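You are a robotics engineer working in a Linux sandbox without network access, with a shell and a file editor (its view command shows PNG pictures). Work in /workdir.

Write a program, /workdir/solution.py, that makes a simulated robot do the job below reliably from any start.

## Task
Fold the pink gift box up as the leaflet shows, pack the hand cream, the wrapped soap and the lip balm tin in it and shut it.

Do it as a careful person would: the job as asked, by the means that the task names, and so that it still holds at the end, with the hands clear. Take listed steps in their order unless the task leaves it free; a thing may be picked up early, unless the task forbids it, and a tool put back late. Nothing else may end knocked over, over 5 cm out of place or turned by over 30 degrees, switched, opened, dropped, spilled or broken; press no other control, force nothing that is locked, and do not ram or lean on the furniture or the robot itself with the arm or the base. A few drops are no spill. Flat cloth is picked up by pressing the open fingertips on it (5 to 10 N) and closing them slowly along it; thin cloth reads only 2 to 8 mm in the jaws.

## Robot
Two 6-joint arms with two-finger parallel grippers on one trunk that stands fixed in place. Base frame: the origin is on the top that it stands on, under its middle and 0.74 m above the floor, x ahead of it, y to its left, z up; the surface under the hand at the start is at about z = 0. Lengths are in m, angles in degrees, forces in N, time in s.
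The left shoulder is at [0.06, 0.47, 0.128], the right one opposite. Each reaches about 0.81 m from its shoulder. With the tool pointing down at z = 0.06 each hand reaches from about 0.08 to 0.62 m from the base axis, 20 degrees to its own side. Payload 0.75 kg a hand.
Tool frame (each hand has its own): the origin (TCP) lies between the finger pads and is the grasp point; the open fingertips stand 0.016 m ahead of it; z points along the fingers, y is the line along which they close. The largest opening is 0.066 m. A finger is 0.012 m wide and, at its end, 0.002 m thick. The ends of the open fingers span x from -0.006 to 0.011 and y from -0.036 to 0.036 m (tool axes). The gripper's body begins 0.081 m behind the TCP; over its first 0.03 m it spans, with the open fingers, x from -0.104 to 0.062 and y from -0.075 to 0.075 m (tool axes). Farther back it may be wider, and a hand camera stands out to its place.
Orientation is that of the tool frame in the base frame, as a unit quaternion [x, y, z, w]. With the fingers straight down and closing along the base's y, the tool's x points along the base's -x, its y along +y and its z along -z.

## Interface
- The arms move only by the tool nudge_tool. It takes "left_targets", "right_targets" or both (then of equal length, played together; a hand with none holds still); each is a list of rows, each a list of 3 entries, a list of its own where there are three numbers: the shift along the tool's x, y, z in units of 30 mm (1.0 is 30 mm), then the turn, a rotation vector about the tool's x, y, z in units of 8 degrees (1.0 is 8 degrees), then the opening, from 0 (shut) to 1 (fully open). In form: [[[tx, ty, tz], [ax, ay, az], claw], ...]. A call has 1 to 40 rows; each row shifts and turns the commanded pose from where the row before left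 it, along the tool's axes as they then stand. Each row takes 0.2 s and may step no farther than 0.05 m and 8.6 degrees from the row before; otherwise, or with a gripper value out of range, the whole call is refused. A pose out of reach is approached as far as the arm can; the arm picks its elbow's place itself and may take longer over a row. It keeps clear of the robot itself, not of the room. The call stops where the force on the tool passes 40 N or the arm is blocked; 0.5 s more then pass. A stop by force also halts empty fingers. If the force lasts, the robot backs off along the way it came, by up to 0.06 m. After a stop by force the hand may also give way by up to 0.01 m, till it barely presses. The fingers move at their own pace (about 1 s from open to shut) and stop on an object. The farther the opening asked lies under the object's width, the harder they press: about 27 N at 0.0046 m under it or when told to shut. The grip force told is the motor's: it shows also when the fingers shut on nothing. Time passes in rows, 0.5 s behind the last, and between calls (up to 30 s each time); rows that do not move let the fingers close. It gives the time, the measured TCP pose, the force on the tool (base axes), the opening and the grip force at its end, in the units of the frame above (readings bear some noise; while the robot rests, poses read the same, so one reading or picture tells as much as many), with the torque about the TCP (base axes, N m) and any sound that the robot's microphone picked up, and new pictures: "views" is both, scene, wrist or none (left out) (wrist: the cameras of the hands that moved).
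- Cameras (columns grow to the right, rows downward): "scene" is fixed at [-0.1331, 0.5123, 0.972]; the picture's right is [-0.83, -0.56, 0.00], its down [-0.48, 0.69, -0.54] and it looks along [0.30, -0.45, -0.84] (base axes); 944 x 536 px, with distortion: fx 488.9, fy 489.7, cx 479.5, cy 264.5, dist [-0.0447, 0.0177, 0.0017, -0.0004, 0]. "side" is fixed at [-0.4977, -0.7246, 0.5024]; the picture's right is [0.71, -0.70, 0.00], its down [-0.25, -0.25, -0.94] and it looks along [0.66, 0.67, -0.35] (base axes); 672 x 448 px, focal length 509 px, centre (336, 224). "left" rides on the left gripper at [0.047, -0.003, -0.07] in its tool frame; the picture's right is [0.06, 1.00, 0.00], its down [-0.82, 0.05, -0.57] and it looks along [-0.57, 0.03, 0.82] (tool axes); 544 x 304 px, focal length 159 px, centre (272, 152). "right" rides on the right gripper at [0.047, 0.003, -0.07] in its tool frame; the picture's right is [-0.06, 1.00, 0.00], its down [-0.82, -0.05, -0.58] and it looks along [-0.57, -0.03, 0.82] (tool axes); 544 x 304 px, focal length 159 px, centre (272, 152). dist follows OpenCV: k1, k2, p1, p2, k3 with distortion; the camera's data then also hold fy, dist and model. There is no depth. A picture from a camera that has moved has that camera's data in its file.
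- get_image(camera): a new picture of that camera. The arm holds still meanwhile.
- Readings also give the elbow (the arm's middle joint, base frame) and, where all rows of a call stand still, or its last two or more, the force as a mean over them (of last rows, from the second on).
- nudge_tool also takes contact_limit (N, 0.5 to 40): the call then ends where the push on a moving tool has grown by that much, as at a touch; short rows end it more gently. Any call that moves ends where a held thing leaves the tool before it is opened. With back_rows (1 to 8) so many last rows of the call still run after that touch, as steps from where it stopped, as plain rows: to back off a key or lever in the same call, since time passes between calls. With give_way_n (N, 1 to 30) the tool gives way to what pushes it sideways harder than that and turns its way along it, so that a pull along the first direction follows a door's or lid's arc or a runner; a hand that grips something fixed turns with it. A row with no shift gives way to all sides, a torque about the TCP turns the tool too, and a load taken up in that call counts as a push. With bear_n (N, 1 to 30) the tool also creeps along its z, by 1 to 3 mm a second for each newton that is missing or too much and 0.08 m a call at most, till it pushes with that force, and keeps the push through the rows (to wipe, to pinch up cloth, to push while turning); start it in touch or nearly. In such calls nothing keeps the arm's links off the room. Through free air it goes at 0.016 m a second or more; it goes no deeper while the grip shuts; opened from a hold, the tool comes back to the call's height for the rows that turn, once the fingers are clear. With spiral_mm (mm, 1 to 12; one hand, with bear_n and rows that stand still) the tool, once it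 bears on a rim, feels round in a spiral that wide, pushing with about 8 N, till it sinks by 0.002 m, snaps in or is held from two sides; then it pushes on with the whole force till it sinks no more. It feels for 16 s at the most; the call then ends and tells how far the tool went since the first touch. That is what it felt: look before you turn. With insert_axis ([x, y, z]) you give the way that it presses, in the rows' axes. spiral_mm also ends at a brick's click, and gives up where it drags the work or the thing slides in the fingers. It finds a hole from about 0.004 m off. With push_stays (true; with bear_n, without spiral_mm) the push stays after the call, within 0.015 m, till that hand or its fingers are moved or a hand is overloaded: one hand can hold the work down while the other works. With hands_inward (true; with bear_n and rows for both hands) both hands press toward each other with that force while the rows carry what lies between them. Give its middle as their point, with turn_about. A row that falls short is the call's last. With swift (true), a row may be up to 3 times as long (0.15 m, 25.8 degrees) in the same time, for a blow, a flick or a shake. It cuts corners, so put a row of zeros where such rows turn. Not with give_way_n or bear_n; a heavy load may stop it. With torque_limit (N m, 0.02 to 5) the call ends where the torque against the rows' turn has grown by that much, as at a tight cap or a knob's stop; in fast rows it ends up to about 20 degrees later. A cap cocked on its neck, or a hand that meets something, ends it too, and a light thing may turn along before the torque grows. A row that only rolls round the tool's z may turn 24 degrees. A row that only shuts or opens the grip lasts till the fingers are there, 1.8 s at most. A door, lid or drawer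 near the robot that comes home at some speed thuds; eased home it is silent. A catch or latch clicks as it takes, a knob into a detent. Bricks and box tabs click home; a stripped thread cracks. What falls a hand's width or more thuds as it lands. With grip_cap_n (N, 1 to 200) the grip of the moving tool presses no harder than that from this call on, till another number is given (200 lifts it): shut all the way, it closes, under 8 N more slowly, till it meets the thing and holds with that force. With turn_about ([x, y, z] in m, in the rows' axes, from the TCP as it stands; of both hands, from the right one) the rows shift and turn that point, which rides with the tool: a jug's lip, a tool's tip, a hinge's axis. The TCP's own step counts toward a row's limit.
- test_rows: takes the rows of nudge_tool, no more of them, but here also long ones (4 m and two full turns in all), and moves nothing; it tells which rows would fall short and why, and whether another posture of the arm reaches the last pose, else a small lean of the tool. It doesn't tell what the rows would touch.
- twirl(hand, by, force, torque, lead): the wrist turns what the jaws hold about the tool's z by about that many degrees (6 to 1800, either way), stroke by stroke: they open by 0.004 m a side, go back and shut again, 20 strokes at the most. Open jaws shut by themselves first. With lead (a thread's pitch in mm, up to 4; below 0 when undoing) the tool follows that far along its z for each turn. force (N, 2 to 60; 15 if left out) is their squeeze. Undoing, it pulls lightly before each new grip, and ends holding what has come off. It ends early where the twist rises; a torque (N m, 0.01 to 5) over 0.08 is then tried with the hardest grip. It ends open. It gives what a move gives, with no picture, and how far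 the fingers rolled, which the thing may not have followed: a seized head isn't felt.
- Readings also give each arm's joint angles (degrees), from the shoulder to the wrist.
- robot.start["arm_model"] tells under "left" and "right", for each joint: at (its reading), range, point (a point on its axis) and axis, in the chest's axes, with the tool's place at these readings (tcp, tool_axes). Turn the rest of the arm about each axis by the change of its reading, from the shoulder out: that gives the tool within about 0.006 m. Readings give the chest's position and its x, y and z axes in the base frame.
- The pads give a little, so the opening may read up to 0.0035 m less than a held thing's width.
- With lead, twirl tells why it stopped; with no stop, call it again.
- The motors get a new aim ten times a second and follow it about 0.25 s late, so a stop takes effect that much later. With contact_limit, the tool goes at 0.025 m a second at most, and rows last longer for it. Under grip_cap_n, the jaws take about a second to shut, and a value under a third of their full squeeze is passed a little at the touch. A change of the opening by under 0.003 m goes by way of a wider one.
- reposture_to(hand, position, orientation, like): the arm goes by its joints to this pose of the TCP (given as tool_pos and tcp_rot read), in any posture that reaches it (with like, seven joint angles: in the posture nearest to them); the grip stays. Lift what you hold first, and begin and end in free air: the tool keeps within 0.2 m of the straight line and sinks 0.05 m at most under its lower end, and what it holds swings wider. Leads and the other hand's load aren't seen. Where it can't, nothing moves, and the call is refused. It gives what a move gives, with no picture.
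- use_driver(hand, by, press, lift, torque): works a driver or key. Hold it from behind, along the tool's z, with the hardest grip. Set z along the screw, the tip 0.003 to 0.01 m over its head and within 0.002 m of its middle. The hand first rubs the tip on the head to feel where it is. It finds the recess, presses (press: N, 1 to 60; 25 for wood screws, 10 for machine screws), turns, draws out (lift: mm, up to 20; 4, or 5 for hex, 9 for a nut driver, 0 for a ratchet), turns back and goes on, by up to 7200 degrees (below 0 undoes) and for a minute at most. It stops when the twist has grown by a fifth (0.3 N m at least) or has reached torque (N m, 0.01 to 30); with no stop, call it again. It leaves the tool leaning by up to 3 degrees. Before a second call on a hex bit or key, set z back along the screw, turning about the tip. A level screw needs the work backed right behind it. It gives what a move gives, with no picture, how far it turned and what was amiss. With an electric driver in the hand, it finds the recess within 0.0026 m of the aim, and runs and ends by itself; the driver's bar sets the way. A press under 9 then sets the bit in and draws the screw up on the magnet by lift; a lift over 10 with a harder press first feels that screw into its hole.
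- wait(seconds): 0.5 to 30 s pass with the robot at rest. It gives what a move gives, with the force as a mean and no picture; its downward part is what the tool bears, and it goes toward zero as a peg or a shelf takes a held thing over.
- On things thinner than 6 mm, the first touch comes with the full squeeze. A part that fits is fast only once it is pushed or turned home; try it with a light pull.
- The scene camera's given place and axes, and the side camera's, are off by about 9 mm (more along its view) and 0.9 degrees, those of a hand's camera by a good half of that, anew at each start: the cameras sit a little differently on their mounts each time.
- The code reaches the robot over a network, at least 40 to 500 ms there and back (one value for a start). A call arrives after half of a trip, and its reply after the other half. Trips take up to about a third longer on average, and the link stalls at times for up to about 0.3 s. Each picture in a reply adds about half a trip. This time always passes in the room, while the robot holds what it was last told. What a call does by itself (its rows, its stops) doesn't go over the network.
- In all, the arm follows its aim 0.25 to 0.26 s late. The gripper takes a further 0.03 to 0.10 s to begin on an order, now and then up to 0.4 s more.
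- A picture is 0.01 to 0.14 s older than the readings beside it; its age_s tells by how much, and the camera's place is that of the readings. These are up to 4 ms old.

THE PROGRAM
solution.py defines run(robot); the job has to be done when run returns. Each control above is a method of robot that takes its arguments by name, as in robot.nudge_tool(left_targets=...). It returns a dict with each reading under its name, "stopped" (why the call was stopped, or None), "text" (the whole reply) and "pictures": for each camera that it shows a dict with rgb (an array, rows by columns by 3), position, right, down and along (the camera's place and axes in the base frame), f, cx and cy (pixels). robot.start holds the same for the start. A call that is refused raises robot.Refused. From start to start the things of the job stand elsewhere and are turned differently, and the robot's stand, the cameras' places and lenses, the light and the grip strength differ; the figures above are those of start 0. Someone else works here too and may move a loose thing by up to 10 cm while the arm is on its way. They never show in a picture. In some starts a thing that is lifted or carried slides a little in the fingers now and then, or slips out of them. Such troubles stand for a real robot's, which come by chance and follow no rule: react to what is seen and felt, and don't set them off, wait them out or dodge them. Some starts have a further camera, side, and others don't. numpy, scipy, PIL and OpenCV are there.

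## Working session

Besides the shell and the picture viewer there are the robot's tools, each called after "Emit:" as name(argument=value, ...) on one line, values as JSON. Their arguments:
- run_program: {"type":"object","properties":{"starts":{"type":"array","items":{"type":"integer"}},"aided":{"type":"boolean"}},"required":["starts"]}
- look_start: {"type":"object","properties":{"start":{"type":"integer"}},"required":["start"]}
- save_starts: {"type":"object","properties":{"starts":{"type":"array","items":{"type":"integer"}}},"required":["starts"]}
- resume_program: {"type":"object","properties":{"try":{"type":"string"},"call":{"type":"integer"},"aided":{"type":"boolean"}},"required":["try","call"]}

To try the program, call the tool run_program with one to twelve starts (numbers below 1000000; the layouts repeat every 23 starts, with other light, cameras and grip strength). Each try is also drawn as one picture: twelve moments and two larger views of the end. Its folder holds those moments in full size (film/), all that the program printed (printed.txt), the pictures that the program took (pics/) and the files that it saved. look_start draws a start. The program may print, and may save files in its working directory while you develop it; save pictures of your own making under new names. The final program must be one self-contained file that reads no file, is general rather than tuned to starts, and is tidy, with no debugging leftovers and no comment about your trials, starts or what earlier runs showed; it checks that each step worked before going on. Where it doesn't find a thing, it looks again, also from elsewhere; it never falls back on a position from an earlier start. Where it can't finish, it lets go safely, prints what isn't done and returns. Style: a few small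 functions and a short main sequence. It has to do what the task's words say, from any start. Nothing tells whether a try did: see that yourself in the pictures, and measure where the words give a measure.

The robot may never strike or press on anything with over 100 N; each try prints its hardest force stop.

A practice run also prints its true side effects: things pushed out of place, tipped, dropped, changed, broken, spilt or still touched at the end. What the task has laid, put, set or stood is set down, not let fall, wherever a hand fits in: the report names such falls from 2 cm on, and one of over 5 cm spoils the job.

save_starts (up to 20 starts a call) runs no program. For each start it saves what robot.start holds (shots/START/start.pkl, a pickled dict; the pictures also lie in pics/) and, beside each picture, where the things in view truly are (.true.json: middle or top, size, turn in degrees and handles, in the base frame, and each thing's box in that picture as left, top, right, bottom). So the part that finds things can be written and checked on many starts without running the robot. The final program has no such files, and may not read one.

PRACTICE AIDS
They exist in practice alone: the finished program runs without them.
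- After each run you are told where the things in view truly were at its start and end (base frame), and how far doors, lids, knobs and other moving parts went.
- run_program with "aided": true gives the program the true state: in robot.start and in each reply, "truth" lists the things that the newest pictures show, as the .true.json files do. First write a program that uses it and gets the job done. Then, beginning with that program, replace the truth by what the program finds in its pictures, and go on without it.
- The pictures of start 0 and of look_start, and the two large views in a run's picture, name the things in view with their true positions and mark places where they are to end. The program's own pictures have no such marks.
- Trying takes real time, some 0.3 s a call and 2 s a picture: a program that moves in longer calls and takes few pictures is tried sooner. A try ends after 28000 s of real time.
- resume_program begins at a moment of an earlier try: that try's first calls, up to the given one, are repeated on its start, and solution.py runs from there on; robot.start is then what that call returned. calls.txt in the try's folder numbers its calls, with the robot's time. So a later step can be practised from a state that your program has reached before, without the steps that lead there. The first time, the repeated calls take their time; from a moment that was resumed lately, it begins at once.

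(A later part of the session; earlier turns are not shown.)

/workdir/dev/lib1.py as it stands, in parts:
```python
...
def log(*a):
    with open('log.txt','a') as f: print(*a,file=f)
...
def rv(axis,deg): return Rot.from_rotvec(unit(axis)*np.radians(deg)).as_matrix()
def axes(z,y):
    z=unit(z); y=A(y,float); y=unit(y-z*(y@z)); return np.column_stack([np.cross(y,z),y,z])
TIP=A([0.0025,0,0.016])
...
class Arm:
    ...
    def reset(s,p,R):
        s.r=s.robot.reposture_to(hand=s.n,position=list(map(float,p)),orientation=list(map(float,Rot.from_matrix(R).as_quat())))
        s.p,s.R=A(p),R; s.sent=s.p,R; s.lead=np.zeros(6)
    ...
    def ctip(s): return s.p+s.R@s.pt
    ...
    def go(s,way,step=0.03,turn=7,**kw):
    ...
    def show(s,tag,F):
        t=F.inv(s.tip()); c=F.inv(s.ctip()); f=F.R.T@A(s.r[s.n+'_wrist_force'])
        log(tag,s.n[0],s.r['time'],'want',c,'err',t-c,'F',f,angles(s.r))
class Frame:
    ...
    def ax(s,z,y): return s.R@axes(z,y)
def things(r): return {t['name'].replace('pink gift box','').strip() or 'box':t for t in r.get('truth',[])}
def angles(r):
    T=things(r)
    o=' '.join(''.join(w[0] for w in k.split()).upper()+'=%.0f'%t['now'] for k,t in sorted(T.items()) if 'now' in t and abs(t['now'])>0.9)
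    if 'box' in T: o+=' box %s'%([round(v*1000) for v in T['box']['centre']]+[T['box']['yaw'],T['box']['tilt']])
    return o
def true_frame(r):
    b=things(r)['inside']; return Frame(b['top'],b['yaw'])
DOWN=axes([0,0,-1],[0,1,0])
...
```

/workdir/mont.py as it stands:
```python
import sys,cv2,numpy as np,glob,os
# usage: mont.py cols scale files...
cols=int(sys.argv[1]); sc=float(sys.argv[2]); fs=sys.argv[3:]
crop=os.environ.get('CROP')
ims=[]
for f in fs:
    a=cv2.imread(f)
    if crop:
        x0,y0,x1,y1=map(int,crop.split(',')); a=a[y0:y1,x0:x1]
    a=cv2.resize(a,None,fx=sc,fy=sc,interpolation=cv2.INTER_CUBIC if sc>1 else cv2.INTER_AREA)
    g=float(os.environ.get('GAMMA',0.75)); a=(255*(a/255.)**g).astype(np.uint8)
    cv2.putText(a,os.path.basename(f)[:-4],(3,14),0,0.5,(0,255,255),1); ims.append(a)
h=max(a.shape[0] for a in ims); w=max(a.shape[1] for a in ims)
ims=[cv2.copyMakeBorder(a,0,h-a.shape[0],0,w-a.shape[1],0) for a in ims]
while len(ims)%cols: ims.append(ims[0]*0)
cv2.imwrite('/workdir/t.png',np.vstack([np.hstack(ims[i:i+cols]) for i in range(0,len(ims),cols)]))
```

View /workdir/t.png

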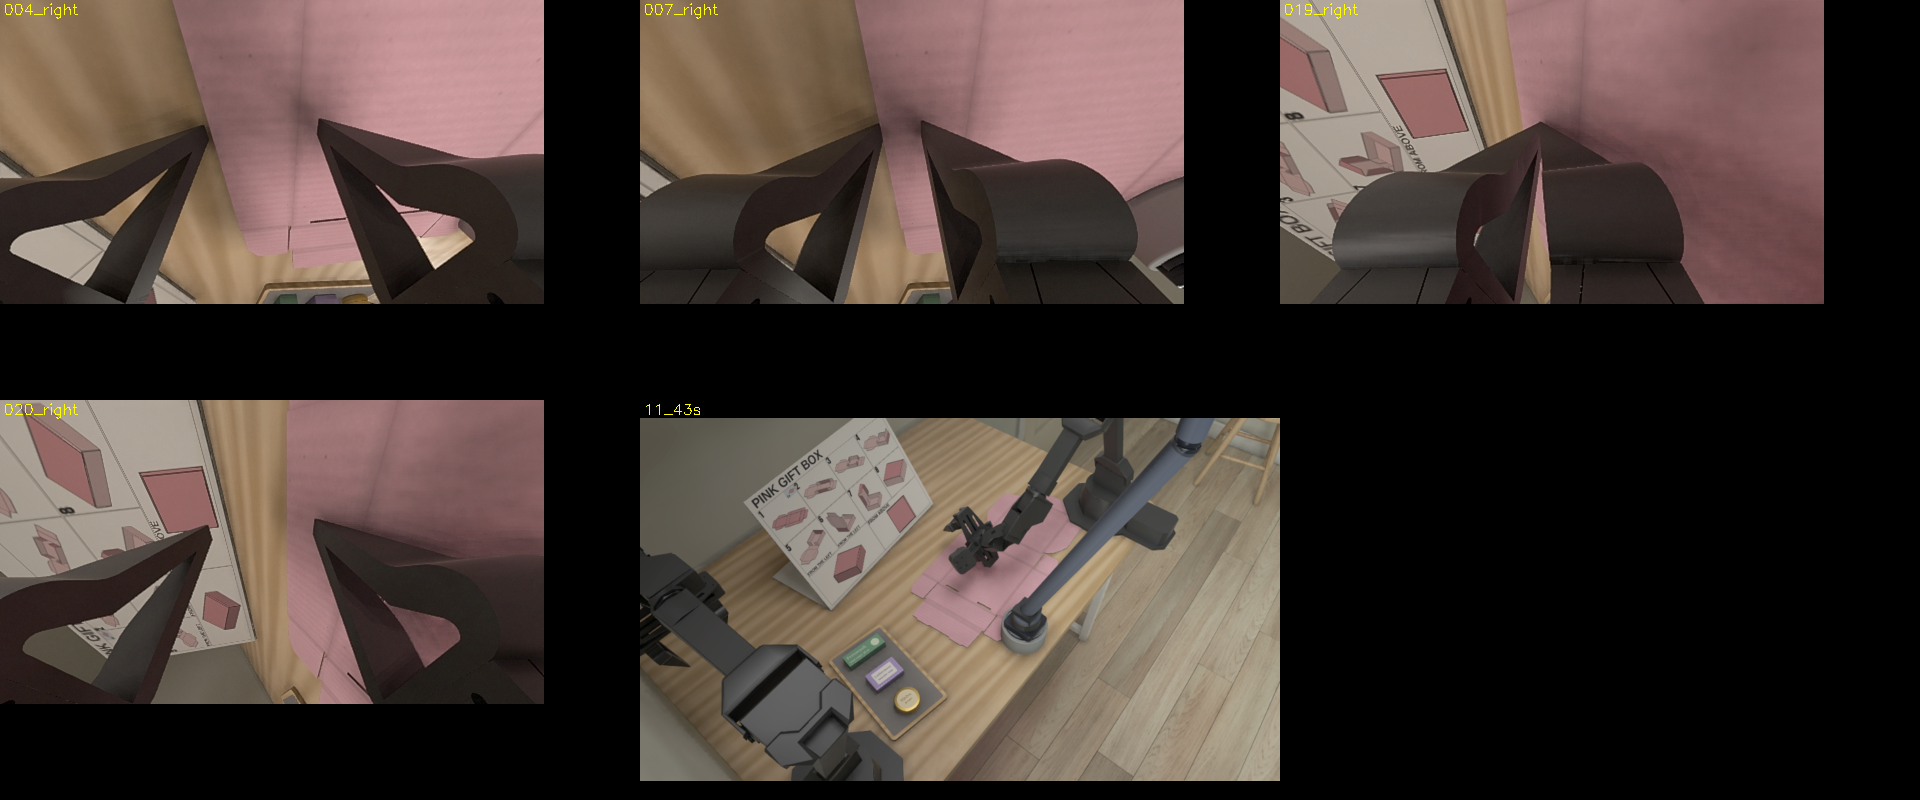

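```bash
cd /workdir; ls runs/010_start5/pics/*_left.png; GAMMA=0.5 CROP=295,95,365,165 python3 mont.py 4 6 runs/009_start5/pics/008_left.png runs/009_start5/pics/019_left.png runs/009_start5/pics/030_left.png runs/010_start5/pics/019_left.png
```

```text
runs/010_start5/pics/000_left.png
runs/010_start5/pics/006_left.png
runs/010_start5/pics/019_left.png
runs/010_start5/pics/054_left.png
```

View /workdir/t.png

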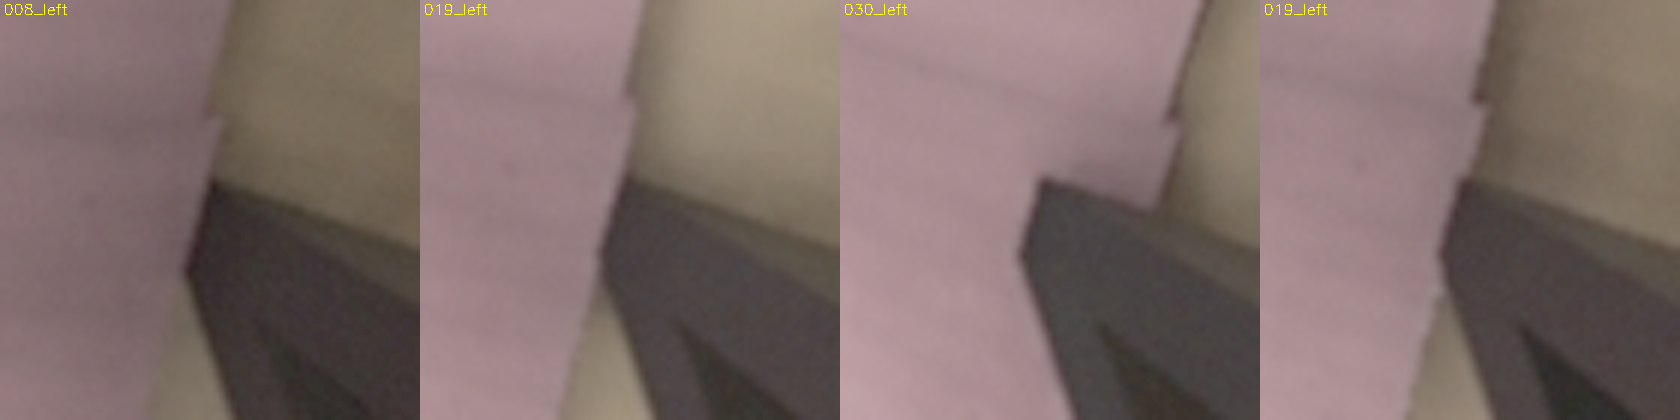

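```bash
cd /workdir/dev; cat > e1.py <<'E'
def run(robot):
    L,R=Arm(robot,'left'),Arm(robot,'right'); F=true_frame(robot.start)
    L.reset([0.25,0.2,0.25],DOWN); R.reset([0.22,-0.15,0.22],DOWN)
    Rr=F.ax([0,-0.8,-1],[1,0,0]); 
    R.go([(F(0,100,150),Rr,1),(F(-5,50,25),Rr)]); R.show('above',F)
    R.go([(F(-5,50,-6),)],step=0.005); R.show('press',F)
    L.pt=TIP+[0,0.033,0]
    F=true_frame(R.r)
    lean=lambda a,t=0,y=0:F.R@rv([0,0,1],y)@axes([np.tan(np.radians(a)),t,-1],[-1,0,0])
    arc=lambda r,a:F(-81.5-r*np.cos(np.radians(a)),-60,1.5+r*np.sin(np.radians(a)))
    now=lambda:things(L.r)['left side']['now']
    L.go([(F(-140,-75,100),lean(3),1)],views='both')
    V=[('wedge45',lambda a:lean(45),1),('wedge58',lambda a:lean(58),1),('follow',lambda a:lean(1-min(a,25)),1),('corner',lambda a:lean(3,0.15,-20),1),('corner2',lambda a:lean(3,0.15,20),1),('fast',lambda a:lean(2),0)]
    for name,ori,slow in V:
        F=true_frame(L.r); log(name)
        L.go([(F(-142,-60,20),ori(0))])
        L.low=True
        L.go([(F(-140,-60,6),)],step=0.005); L.show('down',F)
        L.go([(F(-108,-60,4),)],step=0.005); L.show('in',F)
        L.low=False
        W=[(arc(50,a)+F.R[:,0]*0.024*np.cos(np.radians(a))**2,ori(a)) for a in (8,14,20,26,32,40,50,60)]
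        if slow:
            for i,w in enumerate(W):
                L.go([w],step=0.005); L.show('up',F)
                if i and now()<2: break
        else: L.go(W[1::2]); L.show('up',F)
        if now()>25: break
    L.go([(L.ctip(),)],views='both')
    if now()<25: return
    L.go([(F(-145,-60,50),lean(15)),(F(-140,-60,8),)]); L.show('off',F)
    for a in (60,90,110,130,150):
        L.go([(arc(32,b),) for b in range(10,a+1,10)],step=0.01); L.show('fold%d'%a,F)
        L.go([(arc(32,b),) for b in range(a,9,-10)],step=0.01); L.show('free',F)
        log(angles(robot.wait(seconds=10)))
    L.go([(L.ctip(),)],views='both'); log(L.r['right_wrist_force'])
E
cat lib1.py e1.py > ../solution.py
```

```text
(no output)
```

Emit:
run_program(starts=[5], aided=true)

```text
start 5: the program ran to its end; ended at 59 s after 35 calls; force stops 0; side effects: gift is still touched; picture: runs/013_start5/film.png
truly, at the start (base frame, m): pink gift box middle [0.166, -0.078, 0.002], turned -175.0 degrees; hand cream middle [0.233, 0.257, 0.019], turned -99.0 degrees; pink gift box inside top [0.166, -0.079, 0.003], turned -175.0 degrees; wrapped soap middle [0.16, 0.268, 0.019], turned -99.0 degrees; lip balm tin middle [0.085, 0.28, 0.019], turned -99.0 degrees; pink gift box left front ear middle [0.264, 0.043, 0.002], turned to -0.0 degrees (shut 90.0, open 0.0); pink gift box left side middle [0.273, -0.069, 0.002], turned to -0.0 degrees (shut 90.0, open 0.0); gift box leaflet middle [0.501, 0.029, 0.133], turned -83.0 degrees; pink gift box front wall middle [0.157, 0.034, 0.002], turned to -0.0 degrees (shut 90.0, open 0.0); pink gift box wall top middle [0.155, 0.063, 0.002], turned to -0.0 degrees (shut 90.0, open 0.0); pink gift box inner wall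 middle [0.153, 0.091, 0.002], turned to -0.0 degrees (shut 90.0, open 0.0); pink gift box left back ear middle [0.282, -0.181, 0.002], turned to 0.0 degrees (shut 90.0, open 0.0); pink gift box back wall middle [0.175, -0.19, 0.002], turned to -0.0 degrees (shut 90.0, open 0.0); pink gift box right front ear middle [0.05, 0.026, 0.002], turned to -0.0 degrees (shut 90.0, open 0.0); pink gift box right side middle [0.059, -0.086, 0.002], turned to -0.0 degrees (shut 90.0, open 0.0); gift goods board middle [0.158, 0.268, 0.005], turned -99.0 degrees
truly, at the end (base frame, m): pink gift box middle [0.158, -0.071, 0.002], turned -171.0 degrees; hand cream middle [0.233, 0.257, 0.019], turned -99.0 degrees; pink gift box inside top [0.159, -0.073, 0.003], turned -171.0 degrees; wrapped soap middle [0.16, 0.268, 0.019], turned -99.0 degrees; lip balm tin middle [0.085, 0.28, 0.019], turned -99.0 degrees; pink gift box back wall middle [0.175, -0.182, 0.002], turned to 0.2 degrees (shut 90.0, open 0.0); pink gift box left front ear middle [0.247, 0.056, 0.002], turned to 0.1 degrees (shut 90.0, open 0.0); pink gift box left side middle [0.264, -0.055, 0.002], turned to 0.1 degrees (shut 90.0, open 0.0); pink gift box left back ear middle [0.281, -0.165, 0.002], turned to 0.2 degrees (shut 90.0, open 0.0); pink gift box front wall middle [0.141, 0.04, 0.002], turned to 0.2 degrees (shut 90.0, open 0.0); pink gift box wall top middle [0.137, 0.069, 0.002], turned to -0.0 degrees (shut 90.0, open 0.0); pink gift box right back ear middle [0.069, -0.198, 0.002], turned to 0.1 degrees (shut 90.0, open 0.0); pink gift box right side middle [0.052, -0.087, 0.002], turned to 0.1 degrees (shut 90.0, open 0.0); pink gift box inner wall middle [0.133, 0.097, 0.002], turned to -0.0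 degrees (shut 90.0, open 0.0); pink gift box lid middle [0.191, -0.288, 0.002], turned to -0.2 degrees (shut 90.0, open 0.0); pink gift box left lid wing middle [0.287, -0.277, 0.002], turned to -0.0 degrees (shut 90.0, open 0.0)
truly, parts that move: pink gift box left front ear turns from 90 (shut) to 0 (open) degrees: -0 at the start, -0 to 0.1 on the way, 0.1 at the end; pink gift box left side turns from 90 (shut) to 0 (open) degrees: -0 at the start, -0 to 7.5 on the way, 0.1 at the end; pink gift box front wall turns from 90 (shut) to 0 (open) degrees: -0 at the start, -0 to 0.5 on the way, 0.2 at the end; pink gift box wall top turns from 90 (shut) to 0 (open) degrees: -0 at the start, -0 to -0 on the way, -0 at the end; pink gift box inner wall turns from 90 (shut) to 0 (open) degrees: -0 at the start, -0 to -0 on the way, -0 at the end; pink gift box left back ear turns from 90 (shut) to 0 (open) degrees: 0 at the start, 0 to 0.2 on the way, 0.2 at the end; pink gift box back wall turns from 90 (shut) to 0 (open) degrees: -0 at the start, -0 to 0.2 on the way, 0.2 at the end; pink gift box right front ear turns from 90 (shut) to 0 (open) degrees: -0 at the start, -0 to -0 on the way, -0 at the end
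```

```bash
cd /workdir; D=$(ls -d runs/*|tail -1); cat $D/log.txt; python3 mont.py 3 1 $(ls $D/pics/*_left.png | tail -n +3) $D/film/11*
```

```text
above r 9.0 want [-5. 50. 25.] err [ 1.6  3.9 -1.7] F [1.1 0.7 1.2]  box [166, -78, 2, -175.0, 0]
press r 11.1 want [-5. 50. -6.] err [-0.8 -2.6  9. ] F [ 2.6  6.2 18.2]  box [168, -73, 2, -176.0, 0]
wedge45
down l 17.9 want [-140.  -60.    6.] err [ 0.6 -3.3 -6.6] F [-5.3  1.8 11.9]  box [169, -73, 2, -176.0, 0]
in l 20.0 want [-108.  -60.    4.] err [-20.6  -6.7  -4.2] F [-14.8   7.2  11.2]  box [169, -73, 2, -176.0, 0]
up l 20.9 want [-107.5  -60.     8.5] err [-18.9  -8.1  -1.7] F [-11.2   3.1  -2.8] LS=8 box [167, -73, 2, -176.0, 0]
up l 22.1 want [-107.4  -60.    13.6] err [-1.  -0.4  2. ] F [ 1.2 -0.3 -1.2]  box [167, -72, 2, -175.0, 0]
wedge58
!! left hand out of reach, approached as far as the arm can: row 3 (row 3: joint 2 at its end (1 is at the shoulder); short by 0.006 m and 0.0 degrees)
down l 24.7 want [-140.  -60.    6.] err [ 6.8 -8.4  0.4] F [-1.9  3.3  1.2]  box [167, -72, 2, -175.0, 0]
in l 27.0 want [-108.  -60.    4.] err [-7.5 -7.4 -2.4] F [-9.1  6.  10.9]  box [167, -72, 2, -175.0, 0]
up l 27.9 want [-107.5  -60.     8.5] err [ 0.7 -5.7  4.1] F [-0.2  0.5 -1.6]  box [167, -72, 2, -175.0, 0]
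up l 29.0 want [-107.4  -60.    13.6] err [ 0.2 -3.8  7. ] F [ 0.1 -1.3 -2.7]  box [167, -72, 2, -175.0, 0]
follow
down l 32.8 want [-140.  -60.    6.] err [-0.1 -5.1  0.3] F [-0.4  0.2  1.7]  box [167, -72, 2, -175.0, 0]
in l 34.9 want [-108.  -60.    4.] err [-21.3  -7.8   0.1] F [-12.    5.6   9.9]  box [166, -72, 2, -175.0, 0]
up l 36.0 want [-107.5  -60.     8.5] err [-0.8 -3.8  6.6] F [-1.   4.5 -0.4]  box [166, -72, 2, -175.0, 0]
up l 37.1 want [-107.4  -60.    13.6] err [-0.2 -2.6  6.8] F [-1.   4.8 -0.5]  box [166, -72, 2, -175.0, 0]
corner
down l 39.9 want [-140.  -60.    6.] err [ 1.9 -3.6  1.3] F [0.5 0.2 1.1]  box [166, -72, 2, -175.0, 0]
in l 42.0 want [-108.  -60.    4.] err [-18.4  -8.4  -1.1] F [-10.4   3.2   8.2]  box [163, -72, 2, -174.0, 0]
up l 42.9 want [-107.5  -60.     8.5] err [ 0.  -3.3  5.4] F [-0.6  0.5 -2.2]  box [162, -72, 2, -173.0, 0]
up l 44.0 want [-107.4  -60.    13.6] err [ 0.3 -3.2  5.6] F [ 0.2  0.6 -2.3]  box [162, -72, 2, -173.0, 0]
corner2
down l 47.5 want [-140.  -60.    6.] err [ 0.6 -5.7  2. ] F [-1.8  1.2  1.9]  box [162, -72, 2, -173.0, 0]
in l 49.6 want [-108.  -60.    4.] err [-23.2  -6.9  -0.2] F [-12.8   2.4   9.3]  box [162, -72, 1, -173.0, 0]
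up l 50.5 want [-107.5  -60.     8.5] err [-18.1  -8.7   6.3] F [-4.2  1.6 -1.6] LS=2 box [160, -71, 1, -172.0, 0]
up l 51.6 want [-107.4  -60.    13.6] err [ 0.4 -3.3  6.7] F [-0.2  0.1 -1.2]  box [160, -71, 2, -172.0, 0]
fast
down l 54.4 want [-140.  -60.    6.] err [-0.4 -5.5  2.9] F [-1.   0.6  0.9]  box [160, -71, 2, -172.0, 0]
in l 56.5 want [-108.  -60.    4.] err [-20.8  -7.5  -1.3] F [-11.3   3.7   8.4]  box [160, -71, 2, -172.0, 0]
up l 58.0 want [-100.5  -60.    44.8] err [-1.4 -4.4  7.2] F [-0.5  0.1 -2.7]  box [158, -71, 2, -171.0, 0]
```

```bash
cd /workdir && ls && cat dev/kin0.py && cat dev/lib1.py && cat dev/e1.py
```

```text
dev
leaf.py
lst.py
lst2.py
m0.png
m1.png
mont.py
pics
runs
shots
solution.py
start0
t.png
AX=A([[0,0,1],[0,1,0],[0,1,0],[1,0,0],[0,1,0],[1,0,0]],float)
LK=A([[0,0,0],[0.05955,0,0.3],[0.2,0,0],[0.1,0,0],[0.1047,0,0],[0.095,0,0]])
END=A([[0,0,1],[0,1,0],[-1,0,0]],float)
def toq(n,j):
    q=A(j)[[0,1,3,4,5,6]]-[0,0,90,0,0,0]
    return q*([-1,1,1,-1,1,-1] if n=='left' else 1)
def fk(n,q):
    p=A([0.06,0.47 if n=='left' else -0.47,0.128]); R=np.eye(3); P=[];W=[]
    for i in range(6):
        P.append(p);W.append(R@AX[i]); R=R@rv(AX[i],q[i]); p=p+R@LK[i]
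    return p,R@END,A(P),A(W)
def ik(n,p,R):
    w=p-R[:,2]*0.1997-[0.06,0.47 if n=='left' else -0.47,0.128]
    q1=np.arctan2(w[1],w[0]); r=np.hypot(w[0],w[1]); d=np.hypot(r,w[2]); l1=np.hypot(0.05955,0.3); l2=0.3; b=np.arctan2(0.3,0.05955)
    e1=np.arctan2(w[2],r)+np.arccos(np.clip((l1*l1+d*d-l2*l2)/(2*l1*d),-1,1)); e2=np.arctan2(w[2]-l1*np.sin(e1),r-l1*np.cos(e1))
    q2=b-e1; q3=-e2-q2
    M=(rv([0,0,1],np.degrees(q1))@rv([0,1,0],np.degrees(q2+q3))).T@R@END.T
    return np.degrees([q1,q2,q3,np.arctan2(M[1,0],-M[2,0]),np.arccos(M[0,0]),np.arctan2(M[0,1],M[0,2])])
import numpy as np, pickle, time, os
from scipy.spatial.transform import Rotation as Rot
A=np.array
np.set_printoptions(precision=1,suppress=True,linewidth=200)
def log(*a):
    with open('log.txt','a') as f: print(*a,file=f)
def unit(v): v=A(v,float); return v/np.linalg.norm(v)
def rv(axis,deg): return Rot.from_rotvec(unit(axis)*np.radians(deg)).as_matrix()
def axes(z,y):
    z=unit(z); y=A(y,float); y=unit(y-z*(y@z)); return np.column_stack([np.cross(y,z),y,z])
TIP=A([0.0025,0,0.016])
LOG=[]
UP=A([-0.15,-2.0,-0.5,-0.3,-0.35,-0.2]); DN=A([0.15,0.0,0.35,0.3,0.15,0.2])
class Arm:
    def __init__(s,robot,name):
        s.robot=robot; s.n=name; s.r=robot.start; s.sync(); s.g=min(1,s.r[name+'_grip_width']/0.066); s.pt=TIP; s.low=False
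    def read(s):
        return A(s.r[s.n+'_tool_pos']),Rot.from_quat(s.r[s.n+'_tcp_rot']).as_matrix()
    def sync(s): s.p,s.R=s.read(); s.sent=s.read(); s.lead=np.zeros(6)
    def reset(s,p,R):
        s.r=s.robot.reposture_to(hand=s.n,position=list(map(float,p)),orientation=list(map(float,Rot.from_matrix(R).as_quat())))
        s.p,s.R=A(p),R; s.sent=s.p,R; s.lead=np.zeros(6)
    def tip(s): p,R=s.read(); return p+R@s.pt
    def ctip(s): return s.p+s.R@s.pt
    def rows(s,way,step=0.03,turn=7):
        out=[]
        for w in way:
            t,R,g=(list(w)+[None,None])[:3]
            R=s.R if R is None else R; g=s.g if g is None else g
            t0,R0,g0=s.ctip(),s.R,s.g
            d=Rot.from_matrix(R0.T@R).as_rotvec()
            n=int(max(1,np.ceil(np.linalg.norm(t-t0)/step),np.ceil(np.degrees(np.linalg.norm(d))/turn)))
            for i in range(1,n+1):
                Ri=R0@Rot.from_rotvec(d*i/n).as_matrix(); pi=t0+(t-t0)*i/n-Ri@s.pt
                q=ik(s.n,pi,Ri); UP[1]=-upband(q); s.lead=np.clip(s.lead+(q-ik(s.n,s.p,s.R))*(DN-UP)/0.25,UP,DN)
                if s.low: s.lead[1]=DN[1]
                pc,Rc=fk(s.n,q+s.lead)[:2]; p1,R1=s.sent
                dr=Rot.from_matrix(R1.T@Rc).as_rotvec(); m=int(max(1,np.ceil(np.linalg.norm(pc-p1)/0.048),np.ceil(np.degrees(np.linalg.norm(dr))/8.4)))
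                for k in range(m):
                    Rk=R1@Rot.from_rotvec(dr*k/m).as_matrix()
                    out.append([list(map(float,Rk.T@(pc-p1)/m/0.03)),list(map(float,np.degrees(dr/m)/8)),float(g0+(g-g0)*i/n)])
                s.p,s.R=pi,Ri; s.sent=pc,Rc
            s.g=g
        return out
    def go(s,way,step=0.03,turn=7,**kw):
        rows=s.rows(way,step,turn)
        views=kw.pop('views',None)
        for i in range(0,len(rows),40):
            k=dict(kw)
            if views and i+40>=len(rows): k['views']=views
            s.r=s.robot.nudge_tool(**{s.n+'_targets':rows[i:i+40]},**k)
            LOG.append((s.n,s.p,s.R,s.sent,s.r))
            for l in s.r['text'].split('\n'):
                if 'reach' in l: log('!!',l)
            if s.r['stopped']:
                log('  STOP',s.r['stopped']); s.sync(); break
        return s.r
    def show(s,tag,F):
        t=F.inv(s.tip()); c=F.inv(s.ctip()); f=F.R.T@A(s.r[s.n+'_wrist_force'])
        log(tag,s.n[0],s.r['time'],'want',c,'err',t-c,'F',f,angles(s.r))
class Frame:
    def __init__(s,c,yaw): s.c=A([c[0],c[1],0]); s.R=rv([0,0,1],yaw); s.yaw=yaw
    def __call__(s,x,y,z): return s.c+s.R@A([x,y,z])/1000
    def inv(s,p): return s.R.T@(p-s.c)*1000
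    def ax(s,z,y): return s.R@axes(z,y)
def things(r): return {t['name'].replace('pink gift box','').strip() or 'box':t for t in r.get('truth',[])}
def angles(r):
    T=things(r)
    o=' '.join(''.join(w[0] for w in k.split()).upper()+'=%.0f'%t['now'] for k,t in sorted(T.items()) if 'now' in t and abs(t['now'])>0.9)
    if 'box' in T: o+=' box %s'%([round(v*1000) for v in T['box']['centre']]+[T['box']['yaw'],T['box']['tilt']])
    return o
def true_frame(r):
    b=things(r)['inside']; return Frame(b['top'],b['yaw'])
DOWN=axes([0,0,-1],[0,1,0])
AX=A([[0,0,1],[0,1,0],[0,1,0],[1,0,0],[0,1,0],[1,0,0]],float)
LK=A([[0,0,0],[0.05955,0,0.3],[0.2,0,0],[0.1,0,0],[0.1047,0,0],[0.095,0,0]])
END=A([[0,0,1],[0,1,0],[-1,0,0]],float)
def toq(n,j):
    q=A(j)[[0,1,3,4,5,6]]-[0,0,90,0,0,0]
    return q*([-1,1,1,-1,1,-1] if n=='left' else 1)
def fk(n,q):
    p=A([0.06,0.47 if n=='left' else -0.47,0.128]); R=np.eye(3); P=[];W=[]
    for i in range(6):
        P.append(p);W.append(R@AX[i]); R=R@rv(AX[i],q[i]); p=p+R@LK[i]
    return p,R@END,A(P),A(W)
def ik(n,p,R):
    w=p-R[:,2]*0.1997-[0.06,0.47 if n=='left' else -0.47,0.128]
    q1=np.arctan2(w[1],w[0]); r=np.hypot(w[0],w[1]); d=np.hypot(r,w[2]); l1=np.hypot(0.05955,0.3); l2=0.3; b=np.arctan2(0.3,0.05955)
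    e1=np.arctan2(w[2],r)+np.arccos(np.clip((l1*l1+d*d-l2*l2)/(2*l1*d),-1,1)); e2=np.arctan2(w[2]-l1*np.sin(e1),r-l1*np.cos(e1))
    q2=b-e1; q3=-e2-q2
    M=(rv([0,0,1],np.degrees(q1))@rv([0,1,0],np.degrees(q2+q3))).T@R@END.T
    return np.degrees([q1,q2,q3,np.arctan2(M[1,0],-M[2,0]),np.arccos(M[0,0]),np.arctan2(M[0,1],M[0,2])])

def upband(q):
    p,R,P,W=fk('left',np.r_[0,q[1:]]); return 2.6*((P[2,0]-0.06)*0.8+(P[4,0]-0.06)*1.5+(p[0]-0.06)*0.5)
def run(robot):
    L,R=Arm(robot,'left'),Arm(robot,'right'); F=true_frame(robot.start)
    L.reset([0.25,0.2,0.25],DOWN); R.reset([0.22,-0.15,0.22],DOWN)
    Rr=F.ax([0,-0.8,-1],[1,0,0]); 
    R.go([(F(0,100,150),Rr,1),(F(-5,50,25),Rr)]); R.show('above',F)
    R.go([(F(-5,50,-6),)],step=0.005); R.show('press',F)
    L.pt=TIP+[0,0.033,0]
    F=true_frame(R.r)
    lean=lambda a,t=0,y=0:F.R@rv([0,0,1],y)@axes([np.tan(np.radians(a)),t,-1],[-1,0,0])
    arc=lambda r,a:F(-81.5-r*np.cos(np.radians(a)),-60,1.5+r*np.sin(np.radians(a)))
    now=lambda:things(L.r)['left side']['now']
    L.go([(F(-140,-75,100),lean(3),1)],views='both')
    V=[('wedge45',lambda a:lean(45),1),('wedge58',lambda a:lean(58),1),('follow',lambda a:lean(1-min(a,25)),1),('corner',lambda a:lean(3,0.15,-20),1),('corner2',lambda a:lean(3,0.15,20),1),('fast',lambda a:lean(2),0)]
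    for name,ori,slow in V:
        F=true_frame(L.r); log(name)
        L.go([(F(-142,-60,20),ori(0))])
        L.low=True
        L.go([(F(-140,-60,6),)],step=0.005); L.show('down',F)
        L.go([(F(-108,-60,4),)],step=0.005); L.show('in',F)
        L.low=False
        W=[(arc(50,a)+F.R[:,0]*0.024*np.cos(np.radians(a))**2,ori(a)) for a in (8,14,20,26,32,40,50,60)]
        if slow:
            for i,w in enumerate(W):
                L.go([w],step=0.005); L.show('up',F)
                if i and now()<2: break
        else: L.go(W[1::2]); L.show('up',F)
        if now()>25: break
    L.go([(L.ctip(),)],views='both')
    if now()<25: return
    L.go([(F(-145,-60,50),lean(15)),(F(-140,-60,8),)]); L.show('off',F)
    for a in (60,90,110,130,150):
        L.go([(arc(32,b),) for b in range(10,a+1,10)],step=0.01); L.show('fold%d'%a,F)
        L.go([(arc(32,b),) for b in range(a,9,-10)],step=0.01); L.show('free',F)
        log(angles(robot.wait(seconds=10)))
    L.go([(L.ctip(),)],views='both'); log(L.r['right_wrist_force'])
```

View /workdir/start0/pics/000_scene.png

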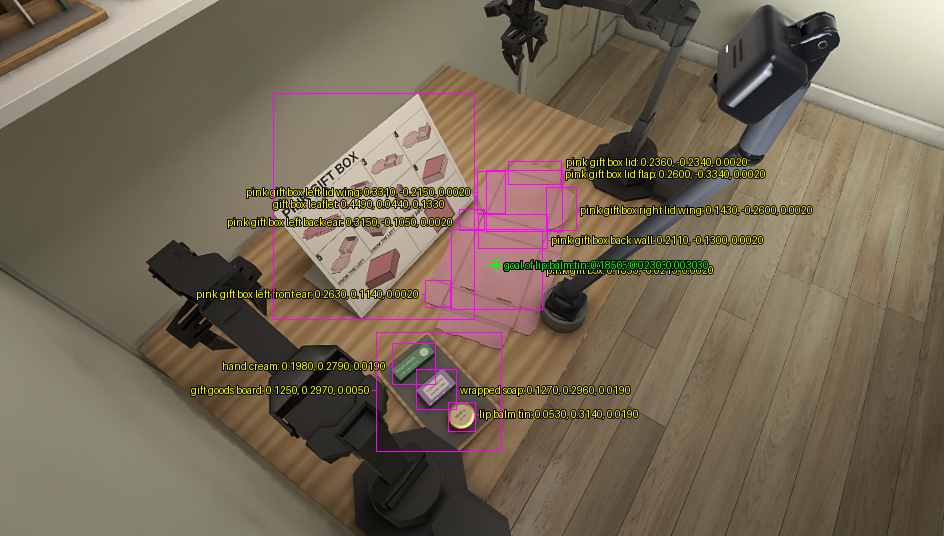

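```bash
cd /workdir && python3 -c "
import json
d=json.load(open('shots/5/pics/000_scene.true.json'))
for t in (d if isinstance(d,list) else d.get('things',d)): print(t)
" | cut -c1-600; ls shots/5 shots/5/pics; ls runs; cat leaf.py
```

```text
{'name': 'pink gift box', 'centre': [0.166, -0.078, 0.002], 'size': [0.163, 0.173, 0.003], 'yaw': -175.0, 'tilt': 0, 'foot_top_z': [0.0, 0.003], 'box': [437, 181, 578, 294]}
{'name': 'hand cream', 'centre': [0.233, 0.257, 0.019], 'size': [0.09, 0.03, 0.02], 'yaw': -99.0, 'tilt': 0, 'foot_top_z': [0.009, 0.029], 'box': [298, 318, 363, 374]}
{'name': 'pink gift box inside', 'top': [0.166, -0.079, 0.003], 'size': [0.136, 0.136], 'yaw': -175.0}
{'name': 'wrapped soap', 'centre': [0.16, 0.268, 0.019], 'size': [0.07, 0.044, 0.019], 'yaw': -99.0, 'tilt': 0, 'foot_top_z': [0.009, 0.028], 'box': [332, 353, 390, 407]}
{'name': 'lip balm tin', 'centre': [0.085, 0.28, 0.019], 'size': [0.053, 0.053, 0.019], 'yaw': -99.0, 'tilt': 0, 'foot_top_z': [0.009, 0.028], 'box': [374, 397, 414, 438]}
{'name': 'pink gift box left front ear', 'centre': [0.264, 0.043, 0.002], 'handles': [[0.252, 0.065, 0.002]], 'moves': 'turns', 'axis': [1.0, 0.08, 0.0], 'pivot': [0.267, 0.014, 0.002], 'now': -0.0, 'shut_open': [90.0, 0.0], 'box': [397, 232, 437, 270]}
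{'name': 'pink gift box left side', 'centre': [0.273, -0.069, 0.002], 'moves': 'turns', 'axis': [0.08, -1.0, 0.0], 'pivot': [0.247, -0.071, 0.002], 'now': -0.0, 'shut_open': [90.0, 0.0], 'box': [414, 171, 495, 245]}
{'name': 'gift box leaflet', 'centre': [0.501, 0.029, 0.133], 'size': [0.42, 0.193, 0.265], 'yaw': -83.0, 'tilt': 0, 'foot_top_z': [0.0, 0.265], 'box': [152, -13, 433, 285]}
{'name': 'pink gift box front wall', 'centre': [0.157, 0.034, 0.002], 'moves': 'turns', 'axis': [1.0, 0.08, 0.0], 'pivot': [0.159, 0.009, 0.002], 'now': -0.0, 'shut_open': [90.0, 0.0], 'box': [417, 246, 523, 318]}
{'name': 'pink gift box wall top', 'centre': [0.155, 0.063, 0.002], 'moves': 'turns', 'axis': [1.0, 0.08, 0.0], 'pivot': [0.155, 0.059, 0.002], 'now': -0.0, 'shut_open': [90.0, 0.0], 'box': [417, 269, 502, 319]}
{'name': 'pink gift box inner wall', 'centre': [0.153, 0.091, 0.002], 'handles': [[0.151, 0.108, 0.002]], 'moves': 'turns', 'axis': [1.0, 0.08, 0.0], 'pivot': [0.155, 0.066, 0.002], 'now': -0.0, 'shut_open': [90.0, 0.0], 'box': [399, 271, 500, 342]}
{'name': 'pink gift box left back ear', 'centre': [0.282, -0.181, 0.002], 'handles': [[0.273, -0.203, 0.002]], 'moves': 'turns', 'axis': [-1.0, -0.08, 0.0], 'pivot': [0.28, -0.152, 0.002], 'now': 0.0, 'shut_open': [90.0, 0.0], 'box': [473, 154, 512, 182]}
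{'name': 'pink gift box back wall', 'centre': [0.175, -0.19, 0.002], 'moves': 'turns', 'axis': [-1.0, -0.08, 0.0], 'pivot': [0.173, -0.164, 0.002], 'now': -0.0, 'shut_open': [90.0, 0.0], 'box': [497, 164, 593, 222]}
{'name': 'pink gift box right front ear', 'centre': [0.05, 0.026, 0.002], 'handles': [[0.053, 0.049, 0.002]], 'moves': 'turns', 'axis': [1.0, 0.08, 0.0], 'pivot': [0.052, -0.003, 0.002], 'now': -0.0, 'shut_open': [90.0, 0.0], 'box': [504, 293, 533, 333]}
{'name': 'pink gift box right side', 'centre': [0.059, -0.086, 0.002], 'moves': 'turns', 'axis': [-0.08, 1.0, 0.0], 'pivot': [0.085, -0.084, 0.002], 'now': -0.0, 'shut_open': [90.0, 0.0], 'box': [524, 223, 600, 297]}
{'name': 'gift goods board', 'centre': [0.158, 0.268, 0.005], 'size': [0.14, 0.236, 0.009], 'yaw': -99.0, 'tilt': 0, 'foot_top_z': [0.0, 0.009], 'box': [277, 305, 453, 478]}
shots/5:
pics
start.pkl

shots/5/pics:
000_left.json
000_left.png
000_left.true.json
000_right.json
000_right.png
000_right.true.json
000_scene.json
000_scene.png
000_scene.true.json
000_side.json
000_side.png
000_side.true.json
003_start3
004_start5
005_start5
005_start8
006_start7
007_start5
008_start5
009_start5
010_start5
011_start5
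012_start5
013_start5
import cv2,numpy as np
# super-resolve the leaflet from many starts
ref=cv2.imread('shots/13/pics/000_scene.png')
cv2.imwrite('t.png',cv2.resize(ref[50:330,170:490],None,fx=4,fy=4,interpolation=cv2.INTER_CUBIC))
```

```bash
cd /workdir && cat runs/011_start5/log.txt | cut -c1-200 | head -70
```

```text
above r 9.1 want [-5. 45. 25.] err [ 2.4  3.9 -2.3] F [0.4 1.8 1.6]  box [166, -78, 2, -175.0, 0]
press r 11.2 want [-5. 45. -5.] err [-0.6 -2.5  9. ] F [ 1.4  6.1 17.1]  box [168, -73, 2, -175.0, 0]
above l 15.1 want [-140.  -60.   20.] err [ 1.  -0.9 -4.2] F [-1.8  0.7  0.8]  box [168, -73, 2, -175.0, 0]
down l 16.8 want [-140.  -60.    3.] err [ 1.2 -0.  -0.7] F [-0.1 -3.5 11.9]  box [168, -73, 2, -175.0, 0]
in l 18.9 want [-108.  -60.    2.] err [-21.9  -1.4   0.7] F [-12.4   6.2  11.4]  box [168, -73, 2, -175.0, 0]
up l 20.0 want [-107.5  -60.    10.2] err [-16.4  -4.4  -0.3] F [-8.5 -1.8 -2.8] LS=6 box [165, -73, 2, -174.0, 0]
up l 21.1 want [-107.3  -60.    18.6] err [-14.8  -5.   -1.6] F [-7.2 -2.  -4.1] LS=14 box [164, -73, 2, -174.0, 0]
up l 22.2 want [-106.8  -60.    26.5] err [0.6 0.9 1.1] F [ 1.4 -0.1 -2. ]  box [164, -73, 2, -174.0, 0]
up l 23.3 want [-105.7  -60.    33.6] err [ 1.  -0.1  0.4] F [ 0.4  0.4 -2.7]  box [164, -73, 2, -174.0, 0]
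up l 24.4 want [-103.7  -60.    39.8] err [ 1.  -1.   0.8] F [ 0.2 -0.6 -3.1]  box [164, -73, 2, -174.0, 0]
up l 25.5 want [-100.5  -60.    44.8] err [ 0.5 -0.   2.9] F [ 0.2 -1.1 -1.1]  box [164, -73, 2, -174.0, 0]
up l 26.7 want [-95.8 -60.   48.5] err [-0.2 -0.2  2.1] F [ 2.  -4.4 -0.6]  box [164, -73, 2, -174.0, 0]
```

```bash
cd /workdir && python3 leaf.py
```

```text
(no output)
```

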